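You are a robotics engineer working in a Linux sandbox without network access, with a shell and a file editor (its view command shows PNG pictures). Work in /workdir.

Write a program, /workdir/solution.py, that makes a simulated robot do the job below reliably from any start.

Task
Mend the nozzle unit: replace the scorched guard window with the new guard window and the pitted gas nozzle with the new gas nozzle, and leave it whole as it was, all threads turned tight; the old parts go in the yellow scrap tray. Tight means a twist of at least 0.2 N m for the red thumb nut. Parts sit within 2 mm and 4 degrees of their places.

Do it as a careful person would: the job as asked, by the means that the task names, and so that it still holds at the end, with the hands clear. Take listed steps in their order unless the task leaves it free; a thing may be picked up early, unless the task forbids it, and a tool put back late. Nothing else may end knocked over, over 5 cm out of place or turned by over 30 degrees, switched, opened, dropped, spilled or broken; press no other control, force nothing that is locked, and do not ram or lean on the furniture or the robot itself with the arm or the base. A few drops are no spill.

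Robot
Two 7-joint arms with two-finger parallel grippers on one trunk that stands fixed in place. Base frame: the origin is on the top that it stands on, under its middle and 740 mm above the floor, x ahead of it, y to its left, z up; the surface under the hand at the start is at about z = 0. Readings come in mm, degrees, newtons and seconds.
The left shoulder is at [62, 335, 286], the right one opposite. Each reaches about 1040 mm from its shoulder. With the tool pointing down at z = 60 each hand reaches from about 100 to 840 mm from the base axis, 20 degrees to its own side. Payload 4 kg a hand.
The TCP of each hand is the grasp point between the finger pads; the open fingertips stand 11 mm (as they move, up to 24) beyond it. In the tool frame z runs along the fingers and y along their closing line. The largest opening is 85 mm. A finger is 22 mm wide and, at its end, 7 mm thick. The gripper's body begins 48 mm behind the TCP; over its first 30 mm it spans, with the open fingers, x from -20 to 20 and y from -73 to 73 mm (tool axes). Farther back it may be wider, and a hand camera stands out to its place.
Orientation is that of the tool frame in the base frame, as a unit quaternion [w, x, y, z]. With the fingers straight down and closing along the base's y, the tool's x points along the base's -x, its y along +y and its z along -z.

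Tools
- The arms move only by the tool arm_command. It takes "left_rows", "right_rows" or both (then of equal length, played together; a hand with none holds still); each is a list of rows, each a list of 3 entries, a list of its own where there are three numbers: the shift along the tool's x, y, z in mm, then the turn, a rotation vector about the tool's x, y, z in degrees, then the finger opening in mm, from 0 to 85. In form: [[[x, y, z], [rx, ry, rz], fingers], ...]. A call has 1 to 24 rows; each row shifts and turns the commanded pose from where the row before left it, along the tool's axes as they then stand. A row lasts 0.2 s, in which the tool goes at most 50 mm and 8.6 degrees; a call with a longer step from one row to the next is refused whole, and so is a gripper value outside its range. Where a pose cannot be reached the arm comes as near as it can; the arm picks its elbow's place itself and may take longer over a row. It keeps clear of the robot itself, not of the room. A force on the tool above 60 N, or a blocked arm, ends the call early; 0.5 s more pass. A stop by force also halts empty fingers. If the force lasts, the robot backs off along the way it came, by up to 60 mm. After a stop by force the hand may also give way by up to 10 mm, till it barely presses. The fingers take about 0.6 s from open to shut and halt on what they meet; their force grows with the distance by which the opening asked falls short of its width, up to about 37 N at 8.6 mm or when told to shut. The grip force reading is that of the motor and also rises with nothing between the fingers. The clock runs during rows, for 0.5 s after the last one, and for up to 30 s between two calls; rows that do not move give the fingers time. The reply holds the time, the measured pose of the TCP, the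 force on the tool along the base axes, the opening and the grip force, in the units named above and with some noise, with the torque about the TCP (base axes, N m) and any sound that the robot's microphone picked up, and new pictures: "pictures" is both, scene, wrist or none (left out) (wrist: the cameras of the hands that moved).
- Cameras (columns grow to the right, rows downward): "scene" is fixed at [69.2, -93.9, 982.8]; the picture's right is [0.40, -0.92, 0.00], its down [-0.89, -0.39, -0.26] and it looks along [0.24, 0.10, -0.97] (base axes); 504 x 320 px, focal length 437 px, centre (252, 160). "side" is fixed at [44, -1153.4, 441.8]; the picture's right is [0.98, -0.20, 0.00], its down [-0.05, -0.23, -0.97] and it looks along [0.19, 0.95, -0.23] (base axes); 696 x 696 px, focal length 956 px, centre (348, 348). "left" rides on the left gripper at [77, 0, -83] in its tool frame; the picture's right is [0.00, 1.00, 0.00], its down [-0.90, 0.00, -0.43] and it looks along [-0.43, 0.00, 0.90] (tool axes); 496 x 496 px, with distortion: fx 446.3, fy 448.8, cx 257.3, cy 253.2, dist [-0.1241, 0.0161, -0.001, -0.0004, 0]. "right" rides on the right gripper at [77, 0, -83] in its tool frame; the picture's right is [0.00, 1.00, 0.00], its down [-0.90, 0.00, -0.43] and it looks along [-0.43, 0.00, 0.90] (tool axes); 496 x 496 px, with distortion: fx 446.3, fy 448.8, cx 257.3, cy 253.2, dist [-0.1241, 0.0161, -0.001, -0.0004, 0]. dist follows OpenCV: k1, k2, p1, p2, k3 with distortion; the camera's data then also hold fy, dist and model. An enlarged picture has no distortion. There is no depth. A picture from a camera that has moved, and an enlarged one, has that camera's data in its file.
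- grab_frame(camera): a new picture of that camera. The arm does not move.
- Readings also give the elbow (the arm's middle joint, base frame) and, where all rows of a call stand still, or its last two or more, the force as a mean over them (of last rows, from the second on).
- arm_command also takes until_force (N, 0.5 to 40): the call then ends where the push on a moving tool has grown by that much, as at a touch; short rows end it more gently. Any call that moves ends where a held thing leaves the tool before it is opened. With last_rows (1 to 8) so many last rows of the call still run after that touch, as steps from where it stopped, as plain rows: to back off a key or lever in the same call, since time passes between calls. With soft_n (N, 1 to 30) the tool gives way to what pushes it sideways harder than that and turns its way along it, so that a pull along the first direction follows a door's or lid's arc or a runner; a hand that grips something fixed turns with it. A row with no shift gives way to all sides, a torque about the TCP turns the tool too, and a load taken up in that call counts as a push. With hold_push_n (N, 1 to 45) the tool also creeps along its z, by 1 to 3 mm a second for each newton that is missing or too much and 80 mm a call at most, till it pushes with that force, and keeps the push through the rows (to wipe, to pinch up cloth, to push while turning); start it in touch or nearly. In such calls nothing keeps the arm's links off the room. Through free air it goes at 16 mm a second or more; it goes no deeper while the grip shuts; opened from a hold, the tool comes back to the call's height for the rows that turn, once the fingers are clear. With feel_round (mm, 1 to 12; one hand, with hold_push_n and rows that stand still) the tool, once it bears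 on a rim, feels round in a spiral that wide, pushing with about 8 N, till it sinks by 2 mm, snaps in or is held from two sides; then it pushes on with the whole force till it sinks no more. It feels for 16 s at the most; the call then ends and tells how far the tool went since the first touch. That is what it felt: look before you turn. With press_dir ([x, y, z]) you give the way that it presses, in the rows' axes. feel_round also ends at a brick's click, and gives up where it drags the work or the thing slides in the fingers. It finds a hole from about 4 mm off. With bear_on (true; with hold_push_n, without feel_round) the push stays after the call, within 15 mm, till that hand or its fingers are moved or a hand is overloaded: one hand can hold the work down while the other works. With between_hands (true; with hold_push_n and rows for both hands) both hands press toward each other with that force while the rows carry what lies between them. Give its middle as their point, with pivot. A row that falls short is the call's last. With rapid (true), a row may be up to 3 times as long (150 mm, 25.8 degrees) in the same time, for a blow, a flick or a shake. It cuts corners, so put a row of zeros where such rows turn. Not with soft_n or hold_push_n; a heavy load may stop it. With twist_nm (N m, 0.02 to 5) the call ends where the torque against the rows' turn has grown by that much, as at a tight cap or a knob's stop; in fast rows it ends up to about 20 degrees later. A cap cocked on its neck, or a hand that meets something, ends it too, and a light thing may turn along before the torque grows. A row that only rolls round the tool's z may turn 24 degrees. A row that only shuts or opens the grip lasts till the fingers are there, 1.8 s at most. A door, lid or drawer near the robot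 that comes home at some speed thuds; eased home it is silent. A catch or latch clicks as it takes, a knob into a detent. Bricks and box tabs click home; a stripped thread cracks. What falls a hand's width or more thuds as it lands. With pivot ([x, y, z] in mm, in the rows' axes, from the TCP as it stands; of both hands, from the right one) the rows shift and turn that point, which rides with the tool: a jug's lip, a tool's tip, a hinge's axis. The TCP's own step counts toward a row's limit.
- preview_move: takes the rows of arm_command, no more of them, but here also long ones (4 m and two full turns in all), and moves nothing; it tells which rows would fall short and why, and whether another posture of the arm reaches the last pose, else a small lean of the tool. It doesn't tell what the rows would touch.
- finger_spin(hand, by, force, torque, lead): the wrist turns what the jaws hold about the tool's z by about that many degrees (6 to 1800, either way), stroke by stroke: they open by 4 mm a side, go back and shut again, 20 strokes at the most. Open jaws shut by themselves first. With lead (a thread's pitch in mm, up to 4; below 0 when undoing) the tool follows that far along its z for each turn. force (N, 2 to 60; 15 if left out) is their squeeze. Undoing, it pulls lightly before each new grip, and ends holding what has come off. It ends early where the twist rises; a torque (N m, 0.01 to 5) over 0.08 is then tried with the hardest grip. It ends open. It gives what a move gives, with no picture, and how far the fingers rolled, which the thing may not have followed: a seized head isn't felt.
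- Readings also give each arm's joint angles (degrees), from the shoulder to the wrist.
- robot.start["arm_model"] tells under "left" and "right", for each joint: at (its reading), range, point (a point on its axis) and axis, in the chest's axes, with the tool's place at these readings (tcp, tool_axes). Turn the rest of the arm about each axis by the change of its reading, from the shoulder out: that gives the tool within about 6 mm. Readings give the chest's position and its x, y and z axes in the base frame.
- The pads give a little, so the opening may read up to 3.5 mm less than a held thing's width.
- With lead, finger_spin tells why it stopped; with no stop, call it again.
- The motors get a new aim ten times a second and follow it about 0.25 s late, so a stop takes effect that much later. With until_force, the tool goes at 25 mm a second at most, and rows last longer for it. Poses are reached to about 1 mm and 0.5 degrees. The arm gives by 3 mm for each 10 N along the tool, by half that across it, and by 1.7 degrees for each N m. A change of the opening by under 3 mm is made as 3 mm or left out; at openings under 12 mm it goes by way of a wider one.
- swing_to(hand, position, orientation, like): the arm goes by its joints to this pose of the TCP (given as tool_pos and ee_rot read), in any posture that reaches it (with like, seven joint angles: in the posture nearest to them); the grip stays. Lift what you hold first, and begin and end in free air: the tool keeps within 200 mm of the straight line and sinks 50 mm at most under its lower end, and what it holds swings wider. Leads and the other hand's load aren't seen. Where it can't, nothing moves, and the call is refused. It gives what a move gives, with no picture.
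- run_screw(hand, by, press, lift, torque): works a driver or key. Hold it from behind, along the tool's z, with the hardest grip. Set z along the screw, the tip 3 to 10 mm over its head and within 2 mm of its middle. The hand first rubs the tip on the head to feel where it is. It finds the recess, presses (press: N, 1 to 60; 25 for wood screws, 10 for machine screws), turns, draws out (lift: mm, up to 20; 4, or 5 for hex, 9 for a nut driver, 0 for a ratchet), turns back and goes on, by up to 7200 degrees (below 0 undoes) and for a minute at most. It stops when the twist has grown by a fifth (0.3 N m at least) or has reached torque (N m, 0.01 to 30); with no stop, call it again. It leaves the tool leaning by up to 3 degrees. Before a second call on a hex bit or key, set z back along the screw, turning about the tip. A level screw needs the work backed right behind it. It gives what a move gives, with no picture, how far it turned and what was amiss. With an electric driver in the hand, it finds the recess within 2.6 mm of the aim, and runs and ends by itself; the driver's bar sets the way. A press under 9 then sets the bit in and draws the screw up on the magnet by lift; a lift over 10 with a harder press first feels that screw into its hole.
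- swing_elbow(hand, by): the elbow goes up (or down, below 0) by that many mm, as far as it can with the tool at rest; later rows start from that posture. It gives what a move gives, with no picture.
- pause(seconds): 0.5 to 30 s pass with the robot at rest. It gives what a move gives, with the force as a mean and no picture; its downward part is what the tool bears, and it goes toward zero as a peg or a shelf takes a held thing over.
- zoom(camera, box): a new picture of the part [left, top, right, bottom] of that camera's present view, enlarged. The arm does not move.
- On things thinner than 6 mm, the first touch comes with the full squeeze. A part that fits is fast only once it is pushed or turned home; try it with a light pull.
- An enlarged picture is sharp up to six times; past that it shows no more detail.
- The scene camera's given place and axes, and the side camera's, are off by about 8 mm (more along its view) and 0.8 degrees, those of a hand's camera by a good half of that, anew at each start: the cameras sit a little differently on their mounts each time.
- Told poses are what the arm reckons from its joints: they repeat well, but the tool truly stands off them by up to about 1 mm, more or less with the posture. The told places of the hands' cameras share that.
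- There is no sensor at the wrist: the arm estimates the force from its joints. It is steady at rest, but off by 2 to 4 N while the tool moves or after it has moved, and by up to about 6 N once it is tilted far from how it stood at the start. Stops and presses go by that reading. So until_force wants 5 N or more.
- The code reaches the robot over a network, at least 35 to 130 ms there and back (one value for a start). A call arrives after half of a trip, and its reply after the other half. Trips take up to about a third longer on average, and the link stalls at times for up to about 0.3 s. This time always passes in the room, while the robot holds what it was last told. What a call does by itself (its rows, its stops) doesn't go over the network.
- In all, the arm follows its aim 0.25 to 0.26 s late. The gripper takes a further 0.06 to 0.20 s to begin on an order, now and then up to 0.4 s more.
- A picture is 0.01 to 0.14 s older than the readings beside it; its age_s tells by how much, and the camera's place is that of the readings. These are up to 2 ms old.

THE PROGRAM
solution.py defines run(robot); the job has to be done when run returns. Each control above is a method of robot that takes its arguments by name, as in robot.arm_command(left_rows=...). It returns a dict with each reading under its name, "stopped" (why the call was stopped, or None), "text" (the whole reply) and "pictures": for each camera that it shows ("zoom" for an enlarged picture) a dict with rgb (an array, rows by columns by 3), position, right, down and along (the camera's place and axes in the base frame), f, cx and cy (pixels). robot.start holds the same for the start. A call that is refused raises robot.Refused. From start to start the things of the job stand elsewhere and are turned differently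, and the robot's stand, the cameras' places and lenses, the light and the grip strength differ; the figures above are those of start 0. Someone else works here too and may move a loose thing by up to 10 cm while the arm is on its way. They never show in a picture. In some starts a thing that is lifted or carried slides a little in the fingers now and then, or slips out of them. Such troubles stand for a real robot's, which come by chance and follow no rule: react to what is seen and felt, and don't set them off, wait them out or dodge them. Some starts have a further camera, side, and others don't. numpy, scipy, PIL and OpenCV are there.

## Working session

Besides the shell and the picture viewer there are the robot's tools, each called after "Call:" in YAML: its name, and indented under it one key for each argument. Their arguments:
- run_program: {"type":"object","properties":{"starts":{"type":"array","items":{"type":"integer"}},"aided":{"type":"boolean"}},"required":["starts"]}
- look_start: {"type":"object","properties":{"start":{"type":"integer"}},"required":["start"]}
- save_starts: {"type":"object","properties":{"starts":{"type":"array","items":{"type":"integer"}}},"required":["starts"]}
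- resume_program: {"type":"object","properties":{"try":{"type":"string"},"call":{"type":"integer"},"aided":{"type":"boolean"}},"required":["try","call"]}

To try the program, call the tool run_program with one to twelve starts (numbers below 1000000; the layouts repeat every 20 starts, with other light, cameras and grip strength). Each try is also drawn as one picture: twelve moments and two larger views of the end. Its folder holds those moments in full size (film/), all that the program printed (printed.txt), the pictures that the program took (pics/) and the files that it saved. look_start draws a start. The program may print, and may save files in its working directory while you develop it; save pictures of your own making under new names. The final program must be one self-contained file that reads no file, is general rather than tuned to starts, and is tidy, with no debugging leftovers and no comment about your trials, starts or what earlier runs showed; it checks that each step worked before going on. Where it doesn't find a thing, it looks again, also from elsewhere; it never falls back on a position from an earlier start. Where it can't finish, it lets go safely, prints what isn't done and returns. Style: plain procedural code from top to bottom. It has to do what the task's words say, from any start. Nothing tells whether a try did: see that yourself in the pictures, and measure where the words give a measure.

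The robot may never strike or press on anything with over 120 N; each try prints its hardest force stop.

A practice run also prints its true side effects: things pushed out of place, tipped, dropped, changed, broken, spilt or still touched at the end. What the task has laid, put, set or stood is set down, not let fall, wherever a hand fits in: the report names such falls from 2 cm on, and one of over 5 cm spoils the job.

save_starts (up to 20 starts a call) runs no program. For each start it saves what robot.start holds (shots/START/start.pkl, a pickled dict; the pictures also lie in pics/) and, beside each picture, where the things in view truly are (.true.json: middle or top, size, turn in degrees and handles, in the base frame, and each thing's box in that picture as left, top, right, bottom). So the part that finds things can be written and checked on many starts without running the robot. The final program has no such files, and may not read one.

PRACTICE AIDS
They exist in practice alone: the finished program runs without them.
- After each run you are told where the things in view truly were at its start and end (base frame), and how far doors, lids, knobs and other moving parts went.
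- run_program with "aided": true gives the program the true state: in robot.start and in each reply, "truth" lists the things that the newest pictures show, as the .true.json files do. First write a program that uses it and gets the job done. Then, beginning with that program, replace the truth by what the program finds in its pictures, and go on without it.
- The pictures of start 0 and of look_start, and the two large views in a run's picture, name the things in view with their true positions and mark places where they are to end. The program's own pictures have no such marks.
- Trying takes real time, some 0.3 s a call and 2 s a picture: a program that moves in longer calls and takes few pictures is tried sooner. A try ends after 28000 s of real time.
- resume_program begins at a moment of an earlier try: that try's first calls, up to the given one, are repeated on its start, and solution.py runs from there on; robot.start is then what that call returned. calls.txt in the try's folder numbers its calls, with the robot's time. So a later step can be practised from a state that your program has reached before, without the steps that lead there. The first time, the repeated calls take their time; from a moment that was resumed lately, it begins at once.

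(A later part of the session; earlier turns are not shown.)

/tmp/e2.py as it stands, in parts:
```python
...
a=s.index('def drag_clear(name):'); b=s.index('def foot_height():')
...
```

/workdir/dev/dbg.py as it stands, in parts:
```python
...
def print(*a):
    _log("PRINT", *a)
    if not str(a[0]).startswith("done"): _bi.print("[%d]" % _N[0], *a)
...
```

```bash
cd /workdir; cat dev/p/d_world.py
```

```text
# ---------------------------------------------------------------- what is known

COLOUR_OF = {"old window": "brown", "new window": "brass glass", "old nozzle": "burnt", "new nozzle": "copper",
             "block": "blue", "retainer": "white", "first nut": "red", "second nut": "red",
             "tray": "yellow", "leaflet": "white"}
SEATS = {"stand": pose(), "old window": pose(z=62), "new window": pose(z=62), "block": pose(z=66),
         "old nozzle": pose(z=86), "new nozzle": pose(z=86), "retainer": pose(z=92),
         "first nut": pose(*STUDS[0], 98), "second nut": pose(*STUDS[1], 98)}
PLATE_TOPS = {"stand": 66, "block": 92, "retainer": 98}
ROUND, PLATES = ("nut", "window", "nozzle"), ("block", "retainer")
TRAY_FLOOR, TRAY_HALF, FOOT_HALF = 4.0, (66, 56), (65, 48)

now = {}        # the robot, its last reply, the working hand, what that holds and how
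arms = {}       # for each hand: shoulder, opening asked, camera mount, where it sees the unit
places = {}     # poses of the things that stand free
seated = []     # the parts that make up the unit at present


def kind(name):
    return name.split()[-1]


def where(name):
    if name in seated:
        return arms[now["hand"]]["unit"] @ SEATS[name]
    if name == now["held"]:
        return tool_pose() @ now["in hand"]
    return places[name]


def bodies(names):
    return [(SHAPES[kind(name)], where(name)) for name in names]


def all_but(*names):
    return bodies(name for name in seated + list(places) + [now["held"]] if name and name not in names)


def is_over(T, face, half):
    return bool(np.all(np.abs((inv(face) @ T)[:2, 3]) < half))


def in_tray(name):
    return name in places and name in SEATS and is_over(places[name], places["tray"], TRAY_HALF)


def on_unit(name, T):
    return name in SEATS and T[2, 3] > 50 and is_over(T, where("stand"), (80, 40))


def middle_of(name, T):
    return T @ pose(z=HEIGHTS.get(kind(name), 0) / 2)


def quarter_turns(T):
    """0 for a thing that stands upright, 1 for one on its side, 2 for one on its head."""
    return np.rint(1 - T[..., 2, 2]).astype(int)


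def measure(shot, name, T, frame, spans, play):
    """The thing's pose near T and how well it fits the picture; (None, 0) if it isn't there."""
    shape, others = SHAPES[kind(name)], all_but(name) + shot["fingers"]
    move, fit = fit_edges(shot, [(shape, T)], others, frame, spans, play)
    points = apply(move @ T, filling(shape, 150))
    points = points[in_sight(shot, points, others)]
    colour = pixels(colour_map(shot, COLOUR_OF[name]), project(shot, points)).sum() / max(len(points), 25)
    there = fit > 0.45 and colour > np.interp(fit, (0.6, 0.85), (0.4, 0.1))
    return (move @ T, fit + min(colour, 0.6)) if there else (None, 0)


def measure_resting(shot, name, T, span):
    """Measures a thing that rests within span of T.

    On the unit it may sit cocked, a nozzle may lie across the edge of the unit's foot, and a plate may lean."""
    turn = 5 if kind(name) not in ROUND else 12 if quarter_turns(T) == 1 else 0
    askew = kind(name) in PLATES and np.abs(T[2, :3]).max() < 0.997
    cocked = 7 if askew or on_unit(name, T) else 0
    frame = pose(*T[:3, 3], yaw=yaw_of(T))
    best, merit = measure(shot, name, T, frame, (span, span, cocked, turn, cocked, 0),
                          (20, 20, cocked, 2 * turn, cocked, cocked))
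    if kind(name) == "nozzle" and turn and not cocked and is_over(T, where("stand"), np.add(FOOT_HALF, 30)):
        frame = pose(*middle_of(name, T)[:2, 3], 21, yaw_of(T))
        guess = frame @ pose(roll=79 * np.sign(T[2, 1])) @ inv(middle_of(name, pose()))
        propped, fit = measure(shot, name, guess, frame, (7, 9, 0, 18, 0, 7), (20, 20, 2, 30, 1, 12))
        if fit > merit + 0.05:
            best, merit = propped, fit
    if name == "block" and not cocked and not quarter_turns(T) % 2:
        guess = T @ pose(z=HEIGHTS["block"], roll=180)
        turned_over, fit = measure(shot, name, guess, frame, (span, span, 0, turn, 0, 0), (20, 20, 0, 10, 0, 0))
        if fit > merit + 0.05:
            best, merit = turned_over, fit
    if kind(name) in PLATES and not cocked and T[2, 2] > 0.997 and merit < 1.3 and distance(shot["T"], T) > 200:
        to_beat = merit + 0.1
        for lean in LEANS:
            guess = pose(*(shot["T"] - T)[:2, 3] * lean[2, 3] / shot["T"][2, 3]) @ T @ lean
            leaning, fit = measure(shot, name, guess, guess, (7, 7, 0, 7, 0, 0), (20, 20, 3, 10, 8, 8))
            if fit > to_beat:
                best, merit, to_beat = leaning, fit, fit
    return best, merit


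def faces(name):
    """The level faces a thing may rest on: what they belong to, their colour, their pose, half their size."""
    yield [], "table" if name in SEATS else None, pose(), (np.inf, np.inf)
    if name in SEATS:
        plates = [plate for plate in PLATE_TOPS if plate in seated]
        yield ["tray"], "yellow", places["tray"] @ pose(z=TRAY_FLOOR), TRAY_HALF
        yield plates, None, where("stand") @ pose(z=6), FOOT_HALF
        for height in (PLATE_TOPS[plates[-1]], STUD_TOP - 3):
            yield plates, None, where("stand") @ pose(z=height), (75, 35)


def candidates(shot, name, rest, face, centre, radius):
    """Poses, with scores, at which the picture's colours suggest the thing, resting in that way on that face."""
    bearers, ground, top, half = face
    if name == "leaflet":
        yaws = yaw_of(where("stand")) + np.r_[-32:33:4, 148:213:4]
    elif kind(name) in ROUND and quarter_turns(rest) != 1:
        yaws = [yaw_of(places.get(name, top))]
    else:
        yaws = yaw_of(places.get(name, top)) + np.arange(-90.0, 90.0, 7.5)
    looks = SHAPES[kind(name)], COLOUR_OF[name], ground
    if name == "new window" and not quarter_turns(rest):
        looks = SHAPES["pane"], "glass", None
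    area = (top[:2, 3], 85) if bearers else (centre, radius)
    hits = colour_hits(shot, *looks, pose(z=top[2, 3]) @ rest, yaws, *area, all_but(name, *bearers) + shot["fingers"])
    if name == "leaflet":       # it faces the unit
        hits = [(T, score) for T, score in hits if (inv(T) @ where("stand"))[2, 3] > 0]
    return [(T, score) for T, score in hits if is_over(middle_of(name, T), top, np.add(half, 4))][:6]


def spot(shot, name, centre, radius, ways=None, beat=0.0):
    """Searches a picture for a thing and notes its place, if one fits better than beat.

    ways is how many of the ways in which it may rest are tried, the likeliest first."""
    best, body = None, filling(SHAPES[kind(name)], 60)
    for rest, face in list(product(RESTS[kind(name)], faces(name)))[:ways]:
        fits = []
        for guess, score in candidates(shot, name, rest, face, centre, radius):
            T, merit = measure_resting(shot, name, guess, dict(leaflet=24, tray=8).get(name, 5))
            if name == "new window" and quarter_turns(rest):    # the tray's and the stand's rims look much like that
                merit = merit - 0.3 if merit > 1.45 else 0
            if merit > max(beat, 1.3 * ("stand" in face[0])):
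                if name not in SEATS or in_sight(shot, apply(T, body), all_but(name) + shot["fingers"]).mean() > 0.4:
                    fits.append((merit + score, merit, T))
        if fits:
            _, merit, best = max(fits, key=lambda fit: fit[0])
            beat = merit + 0.02
    if best is not None:
        places[name] = best
    return best is not None


def back_in_seat(shot, name):
    """Whether the picture shows the part sitting properly in the unit; it is then noted as seated."""
    if name not in SEATS or distance(places[name], where("stand") @ pose(z=90)) > 130:
        return False
    if any(np.allclose(SEATS[name], SEATS[other]) for other in seated):
        return False
    seat = where("stand") @ SEATS[name]
    T, _ = measure(shot, name, seat, seat, (1, 1, 3, 0, 0, 0), (0.6, 0.6, 5, 0.3, 3, 3))
    allowed = 2.6 if kind(name) == "nozzle" else 1.8
    if T is None or distance(T, seat) > allowed or angle_between(T[:3, 2], seat[:3, 2]) > 3:
        return False
    del places[name]
    seated.append(name)
    return True


def whole_unit(T):
    names = ("stand", "block", "old nozzle", "retainer", "first nut", "second nut")
    return [(SHAPES[kind(name)], T @ SEATS[name]) for name in names]


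def spot_unit(shot, centre, radius):
    """The pose in which a picture shows the whole unit, told by its pair of red nuts, or None."""
    hits = colour_hits(shot, SHAPES["nut"], "red", None, pose(z=98), [0.0], centre, radius, shot["fingers"])
    nuts = [T for T, score in hits if score > 0.5]
    best, best_fit = None, 0.45
    for A, B in combinations(nuts, 2):
        if abs(distance(A, B) - 104) < 12:
            dx, dy = A[:2, 3] - B[:2, 3]
            T = pose(*(A + B)[:2, 3] / 2, yaw=np.degrees(np.arctan2(dy, dx)))
            move, fit = fit_edges(shot, whole_unit(T), shot["fingers"], T @ pose(z=98),
                                  (8, 8, 14, 3, 0, 0), (10, 10, 15, 5, 1, 1))
            if fit > best_fit:
                best, best_fit = move @ T, fit
    return best


def remeasure_unit(shot):
    """Corrects the unit's place, as the working hand reckons it, if enough of it shows."""
    frame = where("stand")
    move, fit = fit_edges(shot, bodies(seated), all_but(*seated) + shot["fingers"], frame,
                          (1.5, 1.5, 0, 0, 0, 0), (0.8, 0.8, 0, 0.3, 0, 0))
    if fit > 0.5:
        arms[now["hand"]]["unit"] = move @ frame
```

Call:
run_program:
  starts: [705,706,707,708,709,710,711,712,713,714,715,716]
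  aided: false

```text
start 705: the program ran to its end; ended at 787 s after 420 calls; force stops 0; side effects: none; picture: runs/035_start705/film.png
truly, at the start (base frame, mm): new guard window middle [335.0, 150.0, 7.0], turned 33.0 degrees; cross jet block middle [285.0, 30.0, 79.0], turned -90.0 degrees; new gas nozzle middle [291.0, 226.0, 24.0], turned -91.0 degrees; nozzle retainer middle [285.0, 30.0, 95.0], turned -90.0 degrees; red thumb nut middle [285.0, 82.0, 106.0], turned -90.0 degrees; red thumb nut middle [285.0, -22.0, 106.0], turned -90.0 degrees; pitted gas nozzle middle [285.0, 30.0, 110.0], turned -90.0 degrees; yellow scrap tray top [157.0, -138.0, 4.0], turned -96.0 degrees; nozzle unit leaflet middle [541.0, 145.0, 133.0], turned -92.0 degrees
truly, at the end (base frame, mm): new guard window middle [285.0, 30.0, 69.0], turned 33.0 degrees; cross jet block middle [285.0, 30.0, 79.0], turned -90.0 degrees; new gas nozzle middle [285.0, 30.0, 110.0], turned -91.0 degrees; nozzle retainer middle [285.0, 30.0, 95.0], turned -90.0 degrees; red thumb nut middle [285.0, 82.0, 106.0], turned -5.0 degrees; red thumb nut middle [285.0, -22.0, 106.0], turned 92.0 degrees; scorched guard window middle [155.0, -171.0, 11.0], turned -66.0 degrees; pitted gas nozzle middle [162.0, -103.0, 28.0], turned -126.0 degrees; yellow scrap tray top [157.0, -138.0, 4.0], turned -96.0 degrees
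done: first nut to aside
done: second nut to aside
done: retainer to aside
done: old nozzle to tray
done: block to aside
done: old window to tray
done: new window to unit
done: block to unit
done: new nozzle to unit
done: retainer to unit
done: first nut to unit
done: second nut to unit
done: the unit is mended and the old parts lie in the tray

start 706: the program ran to its end; ended at 858 s after 455 calls; force stops 0; side effects: none; picture: runs/035_start706/film.png
truly, at the start (base frame, mm): new guard window middle [256.0, 34.0, 7.0], turned -14.0 degrees; cross jet block middle [335.0, -70.0, 79.0], turned -90.0 degrees; new gas nozzle middle [343.0, 127.0, 24.0], turned -34.0 degrees; nozzle retainer middle [335.0, -70.0, 95.0], turned -90.0 degrees; red thumb nut middle [335.0, -18.0, 106.0], turned -90.0 degrees; red thumb nut middle [335.0, -122.0, 106.0], turned -90.0 degrees; pitted gas nozzle middle [335.0, -70.0, 110.0], turned -90.0 degrees; yellow scrap tray top [316.0, -293.0, 4.0], turned -94.0 degrees; yellow scrap tray middle [316.0, -293.0, 15.0], turned -94.0 degrees; nozzle unit leaflet middle [628.0, -173.0, 133.0], turned -92.0 degrees
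truly, at the end (base frame, mm): new guard window middle [335.0, -70.0, 69.0], turned -14.0 degrees; cross jet block middle [335.0, -70.0, 79.0], turned -90.0 degrees; new gas nozzle middle [335.0, -70.0, 110.0], turned -34.0 degrees; nozzle retainer middle [335.0, -70.0, 95.0], turned -90.0 degrees; red thumb nut middle [335.0, -18.0, 106.0], turned 28.0 degrees; red thumb nut middle [335.0, -122.0, 106.0], turned 76.0 degrees; scorched guard window middle [316.0, -310.0, 11.0], turned -64.0 degrees; pitted gas nozzle middle [314.0, -260.0, 28.0], turned -84.0 degrees; yellow scrap tray top [316.0, -293.0, 4.0], turned -94.0 degrees
done: first nut to aside
done: second nut to aside
done: retainer to aside
done: old nozzle to tray
done: block to aside
done: old window to tray
done: new window to unit
done: block to unit
done: new nozzle to unit
the retainer slipped out of the fingers
done: retainer to unit
done: first nut to unit
done: second nut to unit
done: the unit is mended and the old parts lie in the tray

start 707: the program ran to its end; ended at 806 s after 426 calls; force stops 0; side effects: none; picture: runs/035_start707/film.png
truly, at the start (base frame, mm): new guard window middle [191.0, -124.0, 7.0], turned 13.0 degrees; cross jet block middle [185.0, 30.0, 79.0], turned -90.0 degrees; new gas nozzle middle [177.0, 260.0, 24.0], turned -86.0 degrees; nozzle retainer middle [185.0, 30.0, 95.0], turned -90.0 degrees; red thumb nut middle [185.0, 82.0, 106.0], turned -90.0 degrees; red thumb nut middle [185.0, -22.0, 106.0], turned -90.0 degrees; pitted gas nozzle middle [185.0, 30.0, 110.0], turned -90.0 degrees; yellow scrap tray top [252.0, -277.0, 4.0], turned -57.0 degrees; nozzle unit leaflet middle [396.0, 117.0, 133.0], turned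 -75.0 degrees; yellow scrap tray middle [252.0, -277.0, 15.0], turned -57.0 degrees
truly, at the end (base frame, mm): new guard window middle [185.0, 30.0, 69.0], turned 13.0 degrees; cross jet block middle [185.0, 30.0, 79.0], turned -90.0 degrees; new gas nozzle middle [185.0, 31.0, 110.0], turned -47.0 degrees; nozzle retainer middle [185.0, 30.0, 95.0], turned -90.0 degrees; red thumb nut middle [185.0, 82.0, 106.0], turned -3.0 degrees; red thumb nut middle [185.0, -22.0, 106.0], turned -71.0 degrees; scorched guard window middle [270.0, -304.0, 11.0], turned -98.0 degrees; pitted gas nozzle middle [235.0, -248.0, 28.0], turned -86.0 degrees; yellow scrap tray top [252.0, -277.0, 4.0], turned -57.0 degrees
done: first nut to aside
done: second nut to aside
done: retainer to aside
done: old nozzle to tray
done: block to aside
done: old window to tray
done: new window to unit
done: block to unit
done: new nozzle to unit
done: retainer to unit
done: first nut to unit
done: second nut to unit
done: the unit is mended and the old parts lie in the tray

start 708: the program ran to its end; ended at 1203 s after 609 calls; force stops 0; side effects: pitted nozzle was dropped, not set down; picture: runs/035_start708/film.png
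truly, at the start (base frame, mm): new guard window middle [430.0, 274.0, 7.0], turned 99.0 degrees; cross jet block middle [335.0, -20.0, 79.0], turned -90.0 degrees; new gas nozzle middle [421.0, 190.0, 24.0], turned -23.0 degrees; nozzle retainer middle [335.0, -20.0, 95.0], turned -90.0 degrees; red thumb nut middle [335.0, 32.0, 106.0], turned -90.0 degrees; red thumb nut middle [335.0, -72.0, 106.0], turned -90.0 degrees; pitted gas nozzle middle [335.0, -20.0, 110.0], turned -90.0 degrees; yellow scrap tray top [380.0, -332.0, 4.0], turned -72.0 degrees; nozzle unit leaflet middle [599.0, -123.0, 133.0], turned -88.0 degrees; yellow scrap tray middle [380.0, -332.0, 15.0], turned -72.0 degrees
truly, at the end (base frame, mm): new guard window middle [430.0, 274.0, 7.0], turned 99.0 degrees; cross jet block middle [335.0, -20.0, 79.0], turned -90.0 degrees; new gas nozzle middle [421.0, 190.0, 24.0], turned -23.0 degrees; nozzle retainer middle [385.0, -170.0, 3.0], turned 180.0 degrees; red thumb nut middle [335.0, 129.0, 8.0], turned 8.0 degrees; red thumb nut middle [211.0, 55.0, 8.0], turned 38.0 degrees; scorched guard window middle [335.0, -20.0, 69.0], turned -90.0 degrees; pitted gas nozzle middle [379.0, -61.0, 21.0], turned -95.0 degrees; yellow scrap tray top [380.0, -332.0, 4.0], turned -72.0 degrees
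done: first nut to aside
done: second nut to aside
done: retainer to aside
the old nozzle slipped out of the fingers
the old nozzle can't be gripped where it lies and is dragged clear
the old nozzle can't be gripped where it lies and is dragged clear
the old nozzle can't be gripped where it lies and is dragged clear
the old nozzle can't be gripped where it lies and is dragged clear
the old nozzle can't be gripped where it lies and is dragged clear
the old nozzle can't be gripped where it lies and is dragged clear
the old nozzle can't be gripped where it lies and is dragged clear
the old nozzle can't be gripped where it lies and is dragged clear
the old nozzle can't be gripped where it lies and is dragged clear
the old nozzle can't be gripped where it lies and is dragged clear
the old nozzle can't be gripped where it lies and is dragged clear
the old nozzle can't be gripped where it lies and is dragged clear
stopped: the old nozzle could not be put where it belongs
not done: old nozzle to tray, block to aside, old window to tray, new window to unit, block to unit, new nozzle to unit, retainer to unit, first nut to unit, second nut to unit

start 709: the program ran to its end; ended at 833 s after 423 calls; force stops 0; side effects: none; picture: runs/035_start709/film.png
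truly, at the start (base frame, mm): new guard window middle [386.0, 108.0, 7.0], turned 110.0 degrees; cross jet block middle [285.0, 130.0, 79.0], turned -90.0 degrees; new gas nozzle middle [207.0, 133.0, 24.0], turned 128.0 degrees; nozzle retainer middle [285.0, 130.0, 95.0], turned -90.0 degrees; red thumb nut middle [285.0, 182.0, 106.0], turned -90.0 degrees; red thumb nut middle [285.0, 78.0, 106.0], turned -90.0 degrees; pitted gas nozzle middle [285.0, 130.0, 110.0], turned -90.0 degrees; yellow scrap tray top [219.0, -173.0, 4.0], turned -89.0 degrees; nozzle unit leaflet middle [550.0, 196.0, 133.0], turned -91.0 degrees
truly, at the end (base frame, mm): new guard window middle [285.0, 130.0, 69.0], turned 99.0 degrees; cross jet block middle [285.0, 130.0, 79.0], turned -90.0 degrees; new gas nozzle middle [285.0, 130.0, 110.0], turned 138.0 degrees; nozzle retainer middle [285.0, 130.0, 95.0], turned -90.0 degrees; red thumb nut middle [285.0, 182.0, 106.0], turned -11.0 degrees; red thumb nut middle [285.0, 78.0, 106.0], turned -1.0 degrees; scorched guard window middle [218.0, -142.0, 11.0], turned -119.0 degrees; pitted gas nozzle middle [215.0, -204.0, 28.0], turned -118.0 degrees; yellow scrap tray top [219.0, -173.0, 4.0], turned -89.0 degrees
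done: first nut to aside
done: second nut to aside
done: retainer to aside
done: old nozzle to tray
done: block to aside
done: old window to tray
done: new window to unit
done: block to unit
done: new nozzle to unit
done: retainer to unit
done: first nut to unit
done: second nut to unit
done: the unit is mended and the old parts lie in the tray

start 710: the program ran to its end; ended at 765 s after 415 calls; force stops 0; side effects: none; picture: runs/035_start710/film.png
truly, at the start (base frame, mm): new guard window middle [346.0, 202.0, 7.0], turned 69.0 degrees; cross jet block middle [335.0, -20.0, 79.0], turned -90.0 degrees; new gas nozzle middle [266.0, 267.0, 24.0], turned 83.0 degrees; nozzle retainer middle [335.0, -20.0, 95.0], turned -90.0 degrees; red thumb nut middle [335.0, 32.0, 106.0], turned -90.0 degrees; red thumb nut middle [335.0, -72.0, 106.0], turned -90.0 degrees; pitted gas nozzle middle [335.0, -20.0, 110.0], turned -90.0 degrees; yellow scrap tray top [289.0, -261.0, 4.0], turned -102.0 degrees; nozzle unit leaflet middle [569.0, -115.0, 133.0], turned -104.0 degrees; yellow scrap tray middle [289.0, -261.0, 15.0], turned -102.0 degrees
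truly, at the end (base frame, mm): new guard window middle [335.0, -20.0, 69.0], turned 68.0 degrees; cross jet block middle [335.0, -20.0, 79.0], turned -90.0 degrees; new gas nozzle middle [335.0, -20.0, 110.0], turned 82.0 degrees; nozzle retainer middle [335.0, -20.0, 95.0], turned -90.0 degrees; red thumb nut middle [335.0, 32.0, 106.0], turned 67.0 degrees; red thumb nut middle [335.0, -72.0, 106.0], turned -28.0 degrees; scorched guard window middle [282.0, -292.0, 11.0], turned -143.0 degrees; pitted gas nozzle middle [297.0, -227.0, 28.0], turned -92.0 degrees; yellow scrap tray top [289.0, -261.0, 4.0], turned -102.0 degrees
done: first nut to aside
done: second nut to aside
done: retainer to aside
done: old nozzle to tray
done: block to aside
done: old window to tray
done: new window to unit
done: block to unit
done: new nozzle to unit
done: retainer to unit
done: first nut to unit
done: second nut to unit
done: the unit is mended and the old parts lie in the tray

start 711: the program ran to its end; ended at 829 s after 424 calls; force stops 0; side effects: none; picture: runs/035_start711/film.png
truly, at the start (base frame, mm): new guard window middle [340.0, 134.0, 7.0], turned -92.0 degrees; cross jet block middle [335.0, -20.0, 79.0], turned -90.0 degrees; new gas nozzle middle [278.0, 182.0, 24.0], turned 93.0 degrees; nozzle retainer middle [335.0, -20.0, 95.0], turned -90.0 degrees; red thumb nut middle [335.0, 32.0, 106.0], turned -90.0 degrees; red thumb nut middle [335.0, -72.0, 106.0], turned -90.0 degrees; pitted gas nozzle middle [335.0, -20.0, 110.0], turned -90.0 degrees; yellow scrap tray top [216.0, -263.0, 4.0], turned -112.0 degrees; nozzle unit leaflet middle [535.0, -113.0, 133.0], turned -93.0 degrees; yellow scrap tray middle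 [216.0, -263.0, 15.0], turned -112.0 degrees
truly, at the end (base frame, mm): new guard window middle [335.0, -20.0, 69.0], turned -92.0 degrees; cross jet block middle [335.0, -20.0, 79.0], turned -90.0 degrees; new gas nozzle middle [335.0, -20.0, 110.0], turned 93.0 degrees; nozzle retainer middle [335.0, -20.0, 95.0], turned -90.0 degrees; red thumb nut middle [335.0, 32.0, 106.0], turned -11.0 degrees; red thumb nut middle [335.0, -72.0, 106.0], turned -4.0 degrees; scorched guard window middle [205.0, -293.0, 11.0], turned -102.0 degrees; pitted gas nozzle middle [224.0, -233.0, 28.0], turned -142.0 degrees; yellow scrap tray top [216.0, -263.0, 4.0], turned -112.0 degrees
done: first nut to aside
done: second nut to aside
done: retainer to aside
done: old nozzle to tray
done: block to aside
done: old window to tray
done: new window to unit
done: block to unit
done: new nozzle to unit
done: retainer to unit
done: first nut to unit
done: second nut to unit
done: the unit is mended and the old parts lie in the tray

start 712: the program ran to its end; ended at 820 s after 443 calls; force stops 0; side effects: none; picture: runs/035_start712/film.png
truly, at the start (base frame, mm): new guard window middle [304.0, 87.0, 7.0], turned 147.0 degrees; cross jet block middle [335.0, -20.0, 79.0], turned -90.0 degrees; new gas nozzle middle [267.0, 271.0, 24.0], turned 33.0 degrees; nozzle retainer middle [335.0, -20.0, 95.0], turned -90.0 degrees; red thumb nut middle [335.0, 32.0, 106.0], turned -90.0 degrees; red thumb nut middle [335.0, -72.0, 106.0], turned -90.0 degrees; pitted gas nozzle middle [335.0, -20.0, 110.0], turned -90.0 degrees; yellow scrap tray top [237.0, -243.0, 4.0], turned -61.0 degrees; nozzle unit leaflet middle [593.0, -17.0, 133.0],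 turned -82.0 degrees; yellow scrap tray middle [237.0, -243.0, 15.0], turned -61.0 degrees
truly, at the end (base frame, mm): new guard window middle [335.0, -20.0, 69.0], turned 147.0 degrees; cross jet block middle [335.0, -20.0, 79.0], turned -90.0 degrees; new gas nozzle middle [335.0, -20.0, 110.0], turned 4.0 degrees; nozzle retainer middle [335.0, -20.0, 95.0], turned -90.0 degrees; red thumb nut middle [335.0, 32.0, 106.0], turned -36.0 degrees; red thumb nut middle [335.0, -72.0, 106.0], turned 27.0 degrees; scorched guard window middle [253.0, -272.0, 11.0], turned -101.0 degrees; pitted gas nozzle middle [220.0, -211.0, 28.0], turned -91.0 degrees; yellow scrap tray top [237.0, -243.0, 4.0], turned -61.0 degrees
done: first nut to aside
done: second nut to aside
done: retainer to aside
done: old nozzle to tray
done: block to aside
done: old window to tray
done: new window to unit
done: block to unit
done: new nozzle to unit
done: retainer to unit
done: first nut to unit
done: second nut to unit
done: the unit is mended and the old parts lie in the tray

start 713: the program ran to its end; ended at 825 s after 429 calls; force stops 0; side effects: none; picture: runs/035_start713/film.png
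truly, at the start (base frame, mm): new guard window middle [373.0, 221.0, 7.0], turned -35.0 degrees; cross jet block middle [335.0, -20.0, 79.0], turned -90.0 degrees; new gas nozzle middle [176.0, 5.0, 24.0], turned 25.0 degrees; nozzle retainer middle [335.0, -20.0, 95.0], turned -90.0 degrees; red thumb nut middle [335.0, 32.0, 106.0], turned -90.0 degrees; red thumb nut middle [335.0, -72.0, 106.0], turned -90.0 degrees; pitted gas nozzle middle [335.0, -20.0, 110.0], turned -90.0 degrees; yellow scrap tray top [311.0, -257.0, 4.0], turned -78.0 degrees; nozzle unit leaflet middle [564.0, -130.0, 133.0], turned -91.0 degrees; yellow scrap tray middle [311.0, -257.0, 15.0], turned -78.0 degrees
truly, at the end (base frame, mm): new guard window middle [335.0, -20.0, 69.0], turned -35.0 degrees; cross jet block middle [335.0, -20.0, 79.0], turned -90.0 degrees; new gas nozzle middle [335.0, -20.0, 110.0], turned 26.0 degrees; nozzle retainer middle [335.0, -20.0, 95.0], turned -90.0 degrees; red thumb nut middle [335.0, 32.0, 106.0], turned -20.0 degrees; red thumb nut middle [335.0, -72.0, 106.0], turned 12.0 degrees; scorched guard window middle [316.0, -290.0, 11.0], turned -89.0 degrees; pitted gas nozzle middle [302.0, -228.0, 28.0], turned -49.0 degrees; yellow scrap tray top [311.0, -257.0, 4.0], turned -78.0 degrees
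done: first nut to aside
done: second nut to aside
done: retainer to aside
done: old nozzle to tray
done: block to aside
done: old window to tray
done: new window to unit
done: block to unit
done: new nozzle to unit
done: retainer to unit
done: first nut to unit
done: second nut to unit
done: the unit is mended and the old parts lie in the tray

start 714: the program ran to its end; ended at 849 s after 434 calls; force stops 0; side effects: none; picture: runs/035_start714/film.png
truly, at the start (base frame, mm): new guard window middle [263.0, 293.0, 7.0], turned -178.0 degrees; cross jet block middle [285.0, -20.0, 79.0], turned -90.0 degrees; new gas nozzle middle [161.0, -17.0, 24.0], turned -37.0 degrees; nozzle retainer middle [285.0, -20.0, 95.0], turned -90.0 degrees; red thumb nut middle [285.0, 32.0, 106.0], turned -90.0 degrees; red thumb nut middle [285.0, -72.0, 106.0], turned -90.0 degrees; pitted gas nozzle middle [285.0, -20.0, 110.0], turned -90.0 degrees; yellow scrap tray top [421.0, -304.0, 4.0], turned -127.0 degrees; nozzle unit leaflet middle [489.0, 86.0, 133.0], turned -72.0 degrees; yellow scrap tray middle [421.0, -304.0, 15.0], turned -127.0 degrees
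truly, at the end (base frame, mm): new guard window middle [285.0, -20.0, 69.0], turned -178.0 degrees; cross jet block middle [285.0, -20.0, 79.0], turned -90.0 degrees; new gas nozzle middle [285.0, -21.0, 110.0], turned -27.0 degrees; nozzle retainer middle [285.0, -20.0, 95.0], turned -90.0 degrees; red thumb nut middle [285.0, 32.0, 106.0], turned -21.0 degrees; red thumb nut middle [285.0, -72.0, 106.0], turned -20.0 degrees; scorched guard window middle [403.0, -329.0, 11.0], turned -97.0 degrees; pitted gas nozzle middle [440.0, -278.0, 28.0], turned -97.0 degrees; yellow scrap tray top [421.0, -304.0, 4.0], turned -127.0 degrees
done: first nut to aside
done: second nut to aside
done: retainer to aside
done: old nozzle to tray
done: block to aside
done: old window to tray
done: new window to unit
done: block to unit
done: new nozzle to unit
done: retainer to unit
done: first nut to unit
done: second nut to unit
done: the unit is mended and the old parts lie in the tray

start 715: the program ran to its end; ended at 819 s after 425 calls; force stops 0; side effects: none; picture: runs/035_start715/film.png
truly, at the start (base frame, mm): new guard window middle [334.0, 211.0, 7.0], turned 12.0 degrees; cross jet block middle [285.0, 30.0, 79.0], turned -90.0 degrees; new gas nozzle middle [222.0, 164.0, 24.0], turned 85.0 degrees; nozzle retainer middle [285.0, 30.0, 95.0], turned -90.0 degrees; red thumb nut middle [285.0, 82.0, 106.0], turned -90.0 degrees; red thumb nut middle [285.0, -22.0, 106.0], turned -90.0 degrees; pitted gas nozzle middle [285.0, 30.0, 110.0], turned -90.0 degrees; yellow scrap tray top [283.0, -186.0, 4.0], turned -77.0 degrees; nozzle unit leaflet middle [544.0, -51.0, 133.0], turned -80.0 degrees; yellow scrap tray middle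 [283.0, -186.0, 15.0], turned -77.0 degrees
truly, at the end (base frame, mm): new guard window middle [285.0, 30.0, 69.0], turned 12.0 degrees; cross jet block middle [285.0, 30.0, 79.0], turned -90.0 degrees; new gas nozzle middle [285.0, 30.0, 110.0], turned 85.0 degrees; nozzle retainer middle [285.0, 30.0, 95.0], turned -90.0 degrees; red thumb nut middle [285.0, 82.0, 106.0], turned 2.0 degrees; red thumb nut middle [285.0, -22.0, 106.0], turned 39.0 degrees; scorched guard window middle [291.0, -217.0, 11.0], turned -86.0 degrees; pitted gas nozzle middle [275.0, -159.0, 28.0], turned -57.0 degrees; yellow scrap tray top [283.0, -186.0, 4.0], turned -77.0 degrees
done: first nut to aside
done: second nut to aside
done: retainer to aside
done: old nozzle to tray
done: block to aside
done: old window to tray
done: new window to unit
done: block to unit
done: new nozzle to unit
done: retainer to unit
done: first nut to unit
done: second nut to unit
done: the unit is mended and the old parts lie in the tray

start 716: the program ran to its end; ended at 988 s after 514 calls; force stops 0; side effects: none; picture: runs/035_start716/film.png
truly, at the start (base frame, mm): new guard window middle [120.0, -1.0, 7.0], turned -2.0 degrees; cross jet block middle [235.0, -120.0, 79.0], turned -90.0 degrees; new gas nozzle middle [130.0, 112.0, 24.0], turned 63.0 degrees; nozzle retainer middle [235.0, -120.0, 95.0], turned -90.0 degrees; red thumb nut middle [235.0, -68.0, 106.0], turned -90.0 degrees; red thumb nut middle [235.0, -172.0, 106.0], turned -90.0 degrees; pitted gas nozzle middle [235.0, -120.0, 110.0], turned -90.0 degrees; yellow scrap tray top [215.0, -416.0, 4.0], turned -76.0 degrees; nozzle unit leaflet middle [430.0, -103.0, 133.0], turned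 -86.0 degrees; bracket leaflet middle [841.0, -120.0, 133.0], turned 90.0 degrees; yellow scrap tray middle [215.0, -416.0, 15.0], turned -76.0 degrees
truly, at the end (base frame, mm): new guard window middle [236.0, -120.0, 69.0], turned 78.0 degrees; cross jet block middle [235.0, -120.0, 79.0], turned -90.0 degrees; new gas nozzle middle [235.0, -120.0, 110.0], turned 63.0 degrees; nozzle retainer middle [235.0, -120.0, 95.0], turned -90.0 degrees; red thumb nut middle [235.0, -68.0, 106.0], turned 179.0 degrees; red thumb nut middle [235.0, -172.0, 106.0], turned -24.0 degrees; scorched guard window middle [207.0, -386.0, 11.0], turned -64.0 degrees; pitted gas nozzle middle [224.0, -446.0, 28.0], turned 75.0 degrees; yellow scrap tray top [215.0, -416.0, 4.0], turned -76.0 degrees
done: first nut to aside
done: second nut to aside
done: retainer to aside
done: old nozzle to tray
done: block to aside
the old window slipped out of the fingers
done: old window to tray
done: new window to unit
done: block to unit
done: new nozzle to unit
done: retainer to unit
done: first nut to unit
done: second nut to unit
done: the unit is mended and the old parts lie in the tray
```

View /workdir/runs/035_start708/film.png

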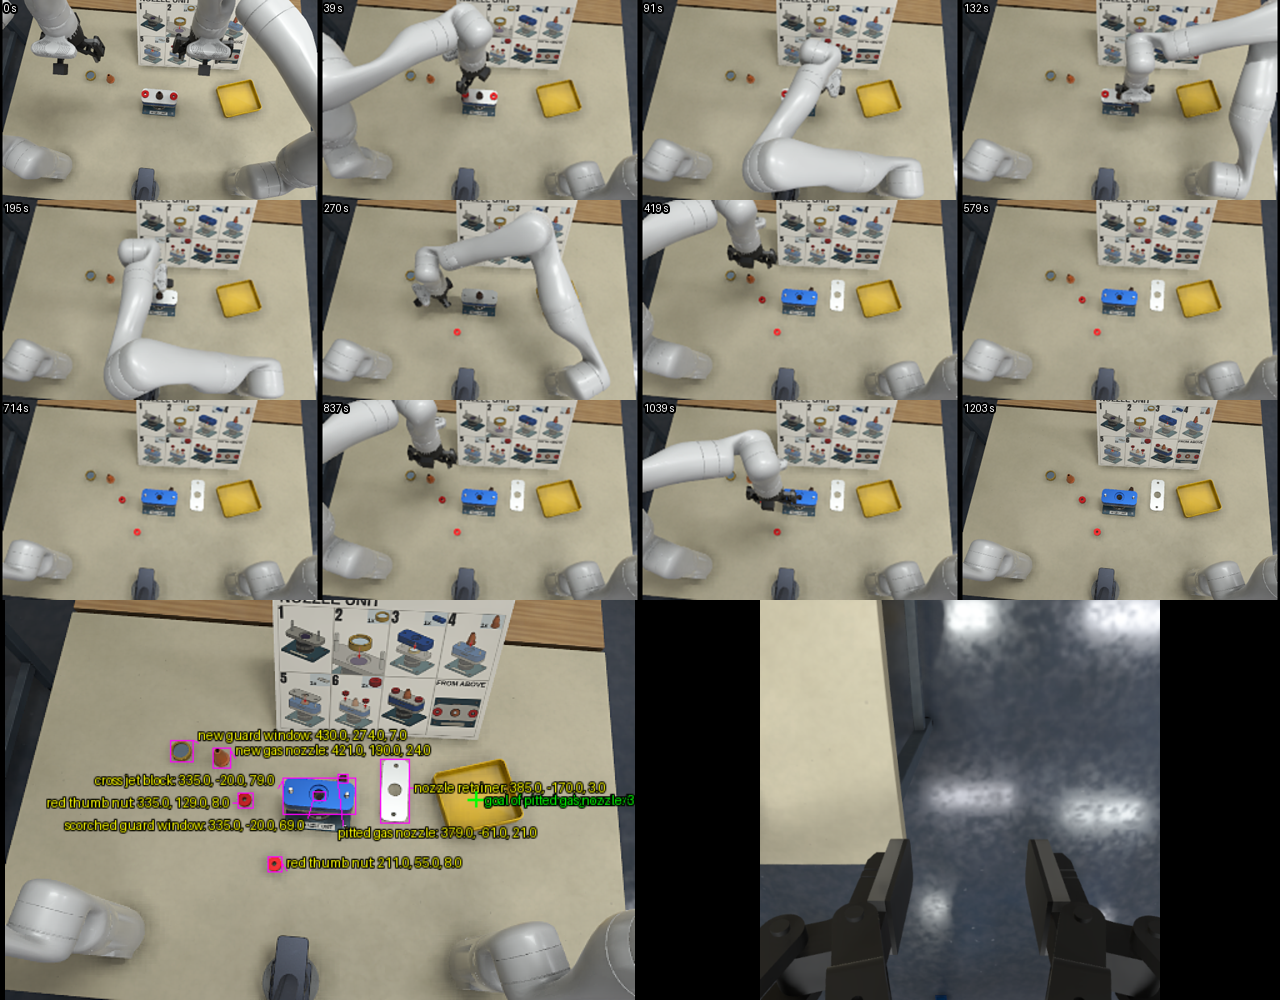

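```bash
cd /workdir; ls runs/035_start708; ls runs/035_start708/pics | wc -l; ls runs/035_start708/pics | sed -n 40,130p | tr '\n' ' '; sed -n 1,3p runs/035_start708/calls.txt | cut -c1-300; grep -n "left the tool" runs/035_start708/calls.txt | cut -c1-300
```

```text
calls.txt
film
film.png
pics
printed.txt
solution.py
244
159_right.png 165_right.json 165_right.png 169_right.json 169_right.png 171_right.json 171_right.png 173_right.json 173_right.png 177_right.json 177_right.png 181_right.json 181_right.png 186_right.json 186_right.png 191_right.json 191_right.png 193_right.json 193_right.png 195_right.json 195_right.png 198_right.json 198_right.png 206_right.json 206_right.png 209_right.json 209_right.png 216_left.json 216_left.png 219_left.json 219_left.png 222_left.json 222_left.png 225_left.json 225_left.png 228_left.json 228_left.png 243_right.json 243_right.png 246_right.json 246_right.png 253_left.json 253_left.png 256_left.json 256_left.png 259_left.json 259_left.png 263_left.json 263_left.png 266_left.json 266_left.png 280_right.json 280_right.png 283_right.json 283_right.png 290_left.json 290_left.png 293_left.json 293_left.png 296_left.json 296_left.png 299_left.json 299_left.png 303_left.json 303_left.png 317_right.json 317_right.png 320_right.json 320_right.png 326_left.json 326_left.png 330_left.json 330_left.png 333_left.json 333_left.png 336_left.json 336_left.png 339_left.json 339_left.png 354_right.json 354_right.png 357_right.json 357_right.png 364_left.json 364_left.png 367_left.json 367_left.png 370_left.json 370_left.png 373_left.json 373_left.png 1 0.1 s preview_move
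2 5.5 s arm_command
3 6.4 s arm_command
```

```bash
cd /workdir; cat dev/mont.py; sed -n 196,250p runs/035_start708/calls.txt | tr '\n' ';'; python3 - <<'E'
import cv2,json,numpy as np
ims=[]
for n in ['198_right','206_right','209_right','243_right','246_right','280_right']:
    im=cv2.imread(f'/workdir/runs/035_start708/pics/{n}.png'); cv2.putText(im,n,(5,20),0,.6,(0,255,255),2); ims.append(im)
    j=json.load(open(f'/workdir/runs/035_start708/pics/{n}.json')); print(n,{k:j[k] for k in j if k in('position','along','right')})
cv2.imwrite('/workdir/dev/a.png',np.vstack([np.hstack(ims[:3]),np.hstack(ims[3:])]))
E
```

```text
import sys,glob
from PIL import Image,ImageDraw
out=sys.argv[1]; cols=int(sys.argv[2]); size=int(sys.argv[3]); fs=sys.argv[4:]
rows=(len(fs)+cols-1)//cols
W=Image.new('RGB',(cols*size,rows*size))
for j,f in enumerate(fs):
    im=Image.open(f).convert('RGB'); s=size/max(im.size); im=im.resize((int(im.size[0]*s),int(im.size[1]*s)),Image.LANCZOS)
    ImageDraw.Draw(im).text((3,3),f.split('/')[-1],fill=(255,0,255))
    W.paste(im,((j%cols)*size,(j//cols)*size))
W.save(out)
196 369.4 s arm_command;197 370.6 s arm_command;198 370.6 s preview_move;199 376.1 s arm_command;200 378.1 s arm_command;201 382.3 s arm_command;202 383.2 s arm_command;203 384.4 s arm_command;204 384.5 s preview_move;205 386.9 s arm_command;206 387.6 s arm_command;207 391.8 s preview_move;208 394.5 s arm_command;209 395.3 s arm_command;210 396.4 s preview_move;211 399.9 s arm_command;212 401.5 s swing_to;213 401.6 s preview_move;214 406.5 s arm_command;215 407.2 s arm_command;216 408.7 s preview_move;217 410.2 s arm_command;218 411.0 s arm_command;219 412.6 s preview_move;220 415.0 s arm_command;221 415.7 s arm_command;222 417.1 s preview_move;223 419.1 s arm_command;224 419.8 s arm_command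;225 421.6 s preview_move;226 424.0 s arm_command;227 424.7 s arm_command;228 429.3 s preview_move;229 435.4 s arm_command;230 437.8 s arm_command;231 438.9 s arm_command;232 439.2 s preview_move;233 444.7 s arm_command;234 446.5 s arm_command;235 450.6 s arm_command;236 451.8 s arm_command;237 452.9 s arm_command;238 453.1 s preview_move;239 455.4 s arm_command;240 456.2 s arm_command;241 460.1 s preview_move;242 462.6 s arm_command;243 463.4 s arm_command;244 464.6 s preview_move;245 468.3 s arm_command;246 469.9 s swing_to;247 469.9 s preview_move;248 474.9 s arm_command;249 475.6 s arm_command;250 477.7 s preview_move;198_right {'position': [384.3, 38.5, 216.5], 'right': [0.7642, -0.645, -0.0026], 'along': [-0.2763, -0.3237, -0.905]}
206_right {'position': [449.2, -6.4, 324.1], 'right': [0.867, -0.4982, -0.0029], 'along': [-0.2158, -0.3703, -0.9035]}
209_right {'position': [436.6, -221.2, 323.6], 'right': [0.8673, -0.4977, 0.0028], 'along': [-0.2127, -0.3757, -0.902]}
243_right {'position': [446.2, -148.1, 323.0], 'right': [-0.7065, -0.7077, 0.0049], 'along': [-0.3091, 0.3024, -0.9016]}
246_right {'position': [471.5, -422.1, 323.5], 'right': [-0.7056, -0.7087, -0.0004], 'along': [-0.3039, 0.3031, -0.9032]}
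280_right {'position': [445.5, -147.4, 323.8], 'right': [-0.7053, -0.7089, 0.0003], 'along': [-0.305, 0.303, -0.9028]}
```

View /workdir/dev/a.png

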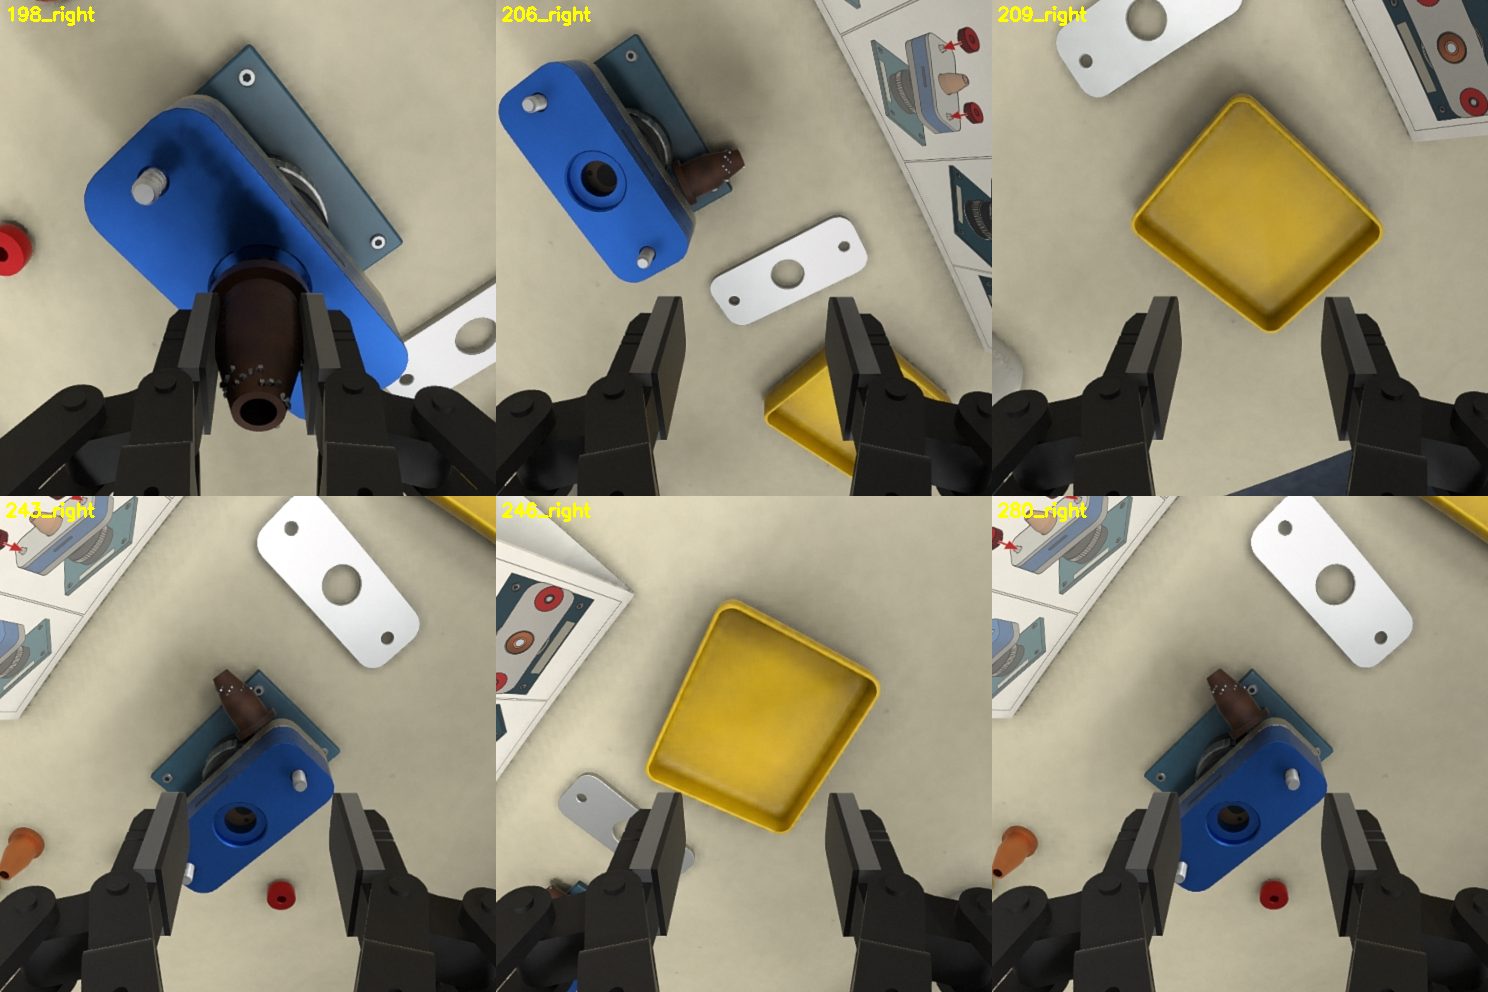

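```bash
cd /workdir; cat dev/off.py; ls runs/035_start708/pics | grep png | head -20 | tr '\n' ' '; cat runs/035_start708/pics/206_right.json; ls runs/030* runs/031* ; cat dev/t25.py
```

```text
import sys,pickle,json,glob,time
exec(''.join(open(f).read() for f in sorted(glob.glob('/workdir/dev/'+__import__('os').environ.get('P','p')+'/*.py'))))
from PIL import Image
np.set_printoptions(precision=2,suppress=True,linewidth=200)
def load_pic(path):
    d=json.load(open(path[:-4]+'.json')); d['rgb']=np.array(Image.open(path).convert('RGB')); return d
def load_shots(run): return pickle.load(open(f'/workdir/runs/{run}/shots.pkl','rb'))
def restore(s):
    p=dict(s['pic']); p['rgb']=cv2.imdecode(p['rgb'],-1); shot=make_shot(p,s['T']); shot.update(rgb=p['rgb'],tool=s['tool'],fingers=[(hand_shape(max(s['opening'],0))[:6],s['tool'])])
    places.clear(); places.update(s['places']); seated[:]=s['seated']; now.update({'hand':s['hand'],'held':s['held'],'in hand':s['in_hand']}); arms[s['hand']]=dict(unit=s['unit'])
    T=s['tool']; now['reply']={s['hand']+'_tool_pos':T[:3,3],s['hand']+'_ee_rot':np.roll(Rotation.from_matrix(T[:3,:3]).as_quat(),1),s['hand']+'_opening':s['opening']}
    return shot
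def draw(shot,pts=None,s=1,col=(0,255,0),im=None):
    if im is None: im=cv2.resize(shot['rgb'],None,fx=s,fy=s,interpolation=cv2.INTER_CUBIC)
    if pts is not None:
        for u,v in project(shot,pts): cv2.circle(im,(int(round((u+.5)*s-.5)),int(round((v+.5)*s-.5))),int(s>1.5),col,-1)
    return im
def save(ims,cols,out='/workdir/dev/a.png'):
    ims=list(ims)
    while len(ims)%cols: ims.append(ims[0]*0)
    Image.fromarray(np.vstack([np.hstack(ims[i:i+cols]) for i in range(0,len(ims),cols)])).save(out)
def S(x):
    if x is None: return 'None'
    e=Rotation.from_matrix(x[:3,:3]).as_euler('ZYX',degrees=True); return "<%.1f %.1f %.1f|%.1f %.1f %.1f>"%(*x[:3,3],*e)
def state(run,n):
    s=[s for s in load_shots(run) if s['n']<=int(n)][-1]; shot=restore(s)
    for h,y in(('left',335),('right',-335)): arms[h]=dict(unit=s['unit'],shoulder=np.array([62.,y,286]),opening=85)
    bt=np.zeros(MAP_SIZE,np.float32); bt[cells(np.array([0,-420.]))[1].astype(int):cells(np.array([0,420.]))[1].astype(int),cells(np.array([20,0.]))[0].astype(int):cells(np.array([600,0.]))[0].astype(int)]=1
    now['bare table']=bt
    return shot
000_left.png 000_right.png 000_scene.png 000_side.png 011_scene.png 016_left.png 020_left.png 024_left.png 032_right.png 036_right.png 040_right.png 045_right.png 047_right.png 050_right.png 099_right.png 104_right.png 110_right.png 112_right.png 114_right.png 159_right.png {"position": [449.2, -6.4, 324.1], "right": [0.867, -0.4982, -0.0029], "down": [-0.4491, -0.7841, 0.4285], "along": [-0.2158, -0.3703, -0.9035], "f": 446.3, "cx": 257.3, "cy": 253.2, "fy": 448.8, "dist": [-0.1241, 0.0161, -0.001, -0.0004, 0], "model": "radial", "age_s": 0.039}runs/030_start301:
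calls.txt
film
film.png
log.txt
pics
printed.txt
shots.pkl
solution.py

runs/031_start301:
calls.txt
film
film.png
log.txt
pics
printed.txt
shots.pkl
solution.py
# re-runs logged hand-camera spots with the present code; compares with the truth
exec(open('/workdir/dev/off.py').read())
import re,collections,os
N={"new window": "new guard window", "old window": "scorched guard window", "new nozzle": "new gas nozzle", "old nozzle": "pitted gas nozzle","block": "cross jet block", "retainer": "nozzle retainer", "first nut": "red thumb nut", "second nut": "red thumb nut"}
CF='/workdir/dev/cases.pkl'
if not os.path.exists(CF):
    C=[]; cnt=collections.Counter()
    for d in sorted(sum([glob.glob(f'/workdir/runs/{r}_start*') for r in ('011','014','015','016','017')],[])):
        run=os.path.basename(d); SH={s['n']:s for s in load_shots(run)}; last=None
        for l in open(d+'/log.txt'):
            m=re.search(r'spot shot (.*) ->\s+(True|False) <([^>]+)>ERR \[(.*)\] yaw \S+ tilt (\S+)',l)
            if not m or int(l.split()[0]) not in SH or m[1] not in N: continue
            T=pose(*map(float,m[3].replace('|',' ').split())); e=np.linalg.norm(np.array(m[4].split(),float)); name=m[1]
            key=(name.replace('first ','').replace('second ',''),'usual' if T[2,2]>.99 else 'other','none' if m[2]=='False' else 'ok' if e<9 else 'BAD')
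            cnt[key,run]+=1
            if cnt[key,run]>(1 if key[1:]==('usual','ok') else 3) or (key[1:]==('usual','ok') and cnt[key]>=12) or cnt[key]>=24: continue
            cnt[key]+=1; C.append((key,run,name,SH[int(l.split()[0])]))
    pickle.dump(C,open(CF,'wb'))
R=collections.defaultdict(list)
for key,run,name,s in sorted(pickle.load(open(CF,'rb')),key=lambda c:c[:2]):
    if not any(a in key[0] for a in sys.argv[1:]) or 'tray' not in s['places']: continue
    shot=restore(s); c=apply(shot['T'],np.array([[0,0,shot['T'][2,3]]]))[0]
    ok=spot(shot,name,c[:2],260); T=places[name]; mid=apply(T,np.array([[0,0,HEIGHTS[kind(name)]/2]]))[0]
    t=min([t for t in s['truth'].get(N[name],[]) if 'centre' in t],key=lambda t:np.linalg.norm(mid-t['centre']))
    tilt=angle_between(T[:3,2],(0,0,1)); dt=abs(tilt-t['tilt']) if kind(name) not in('window','retainer') else min(abs(tilt-t['tilt']),abs(180-tilt-t['tilt']))
    good=np.linalg.norm(mid-t['centre'])<9 and dt<30
    vis=in_sight(shot,apply(pose(*t['centre']),np.array([[0,0,9.],[8,0,8],[-8,0,8]])),all_but(name)+shot['fingers']).any()
    R[key].append('.' if ok and good else f"[{'BAD' if ok else 'miss' if vis else 'out'} {run.replace('_start','/')}:{s['n']} t{t['tilt']}]")
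for k,v in R.items(): print(k,''.join(v))
```

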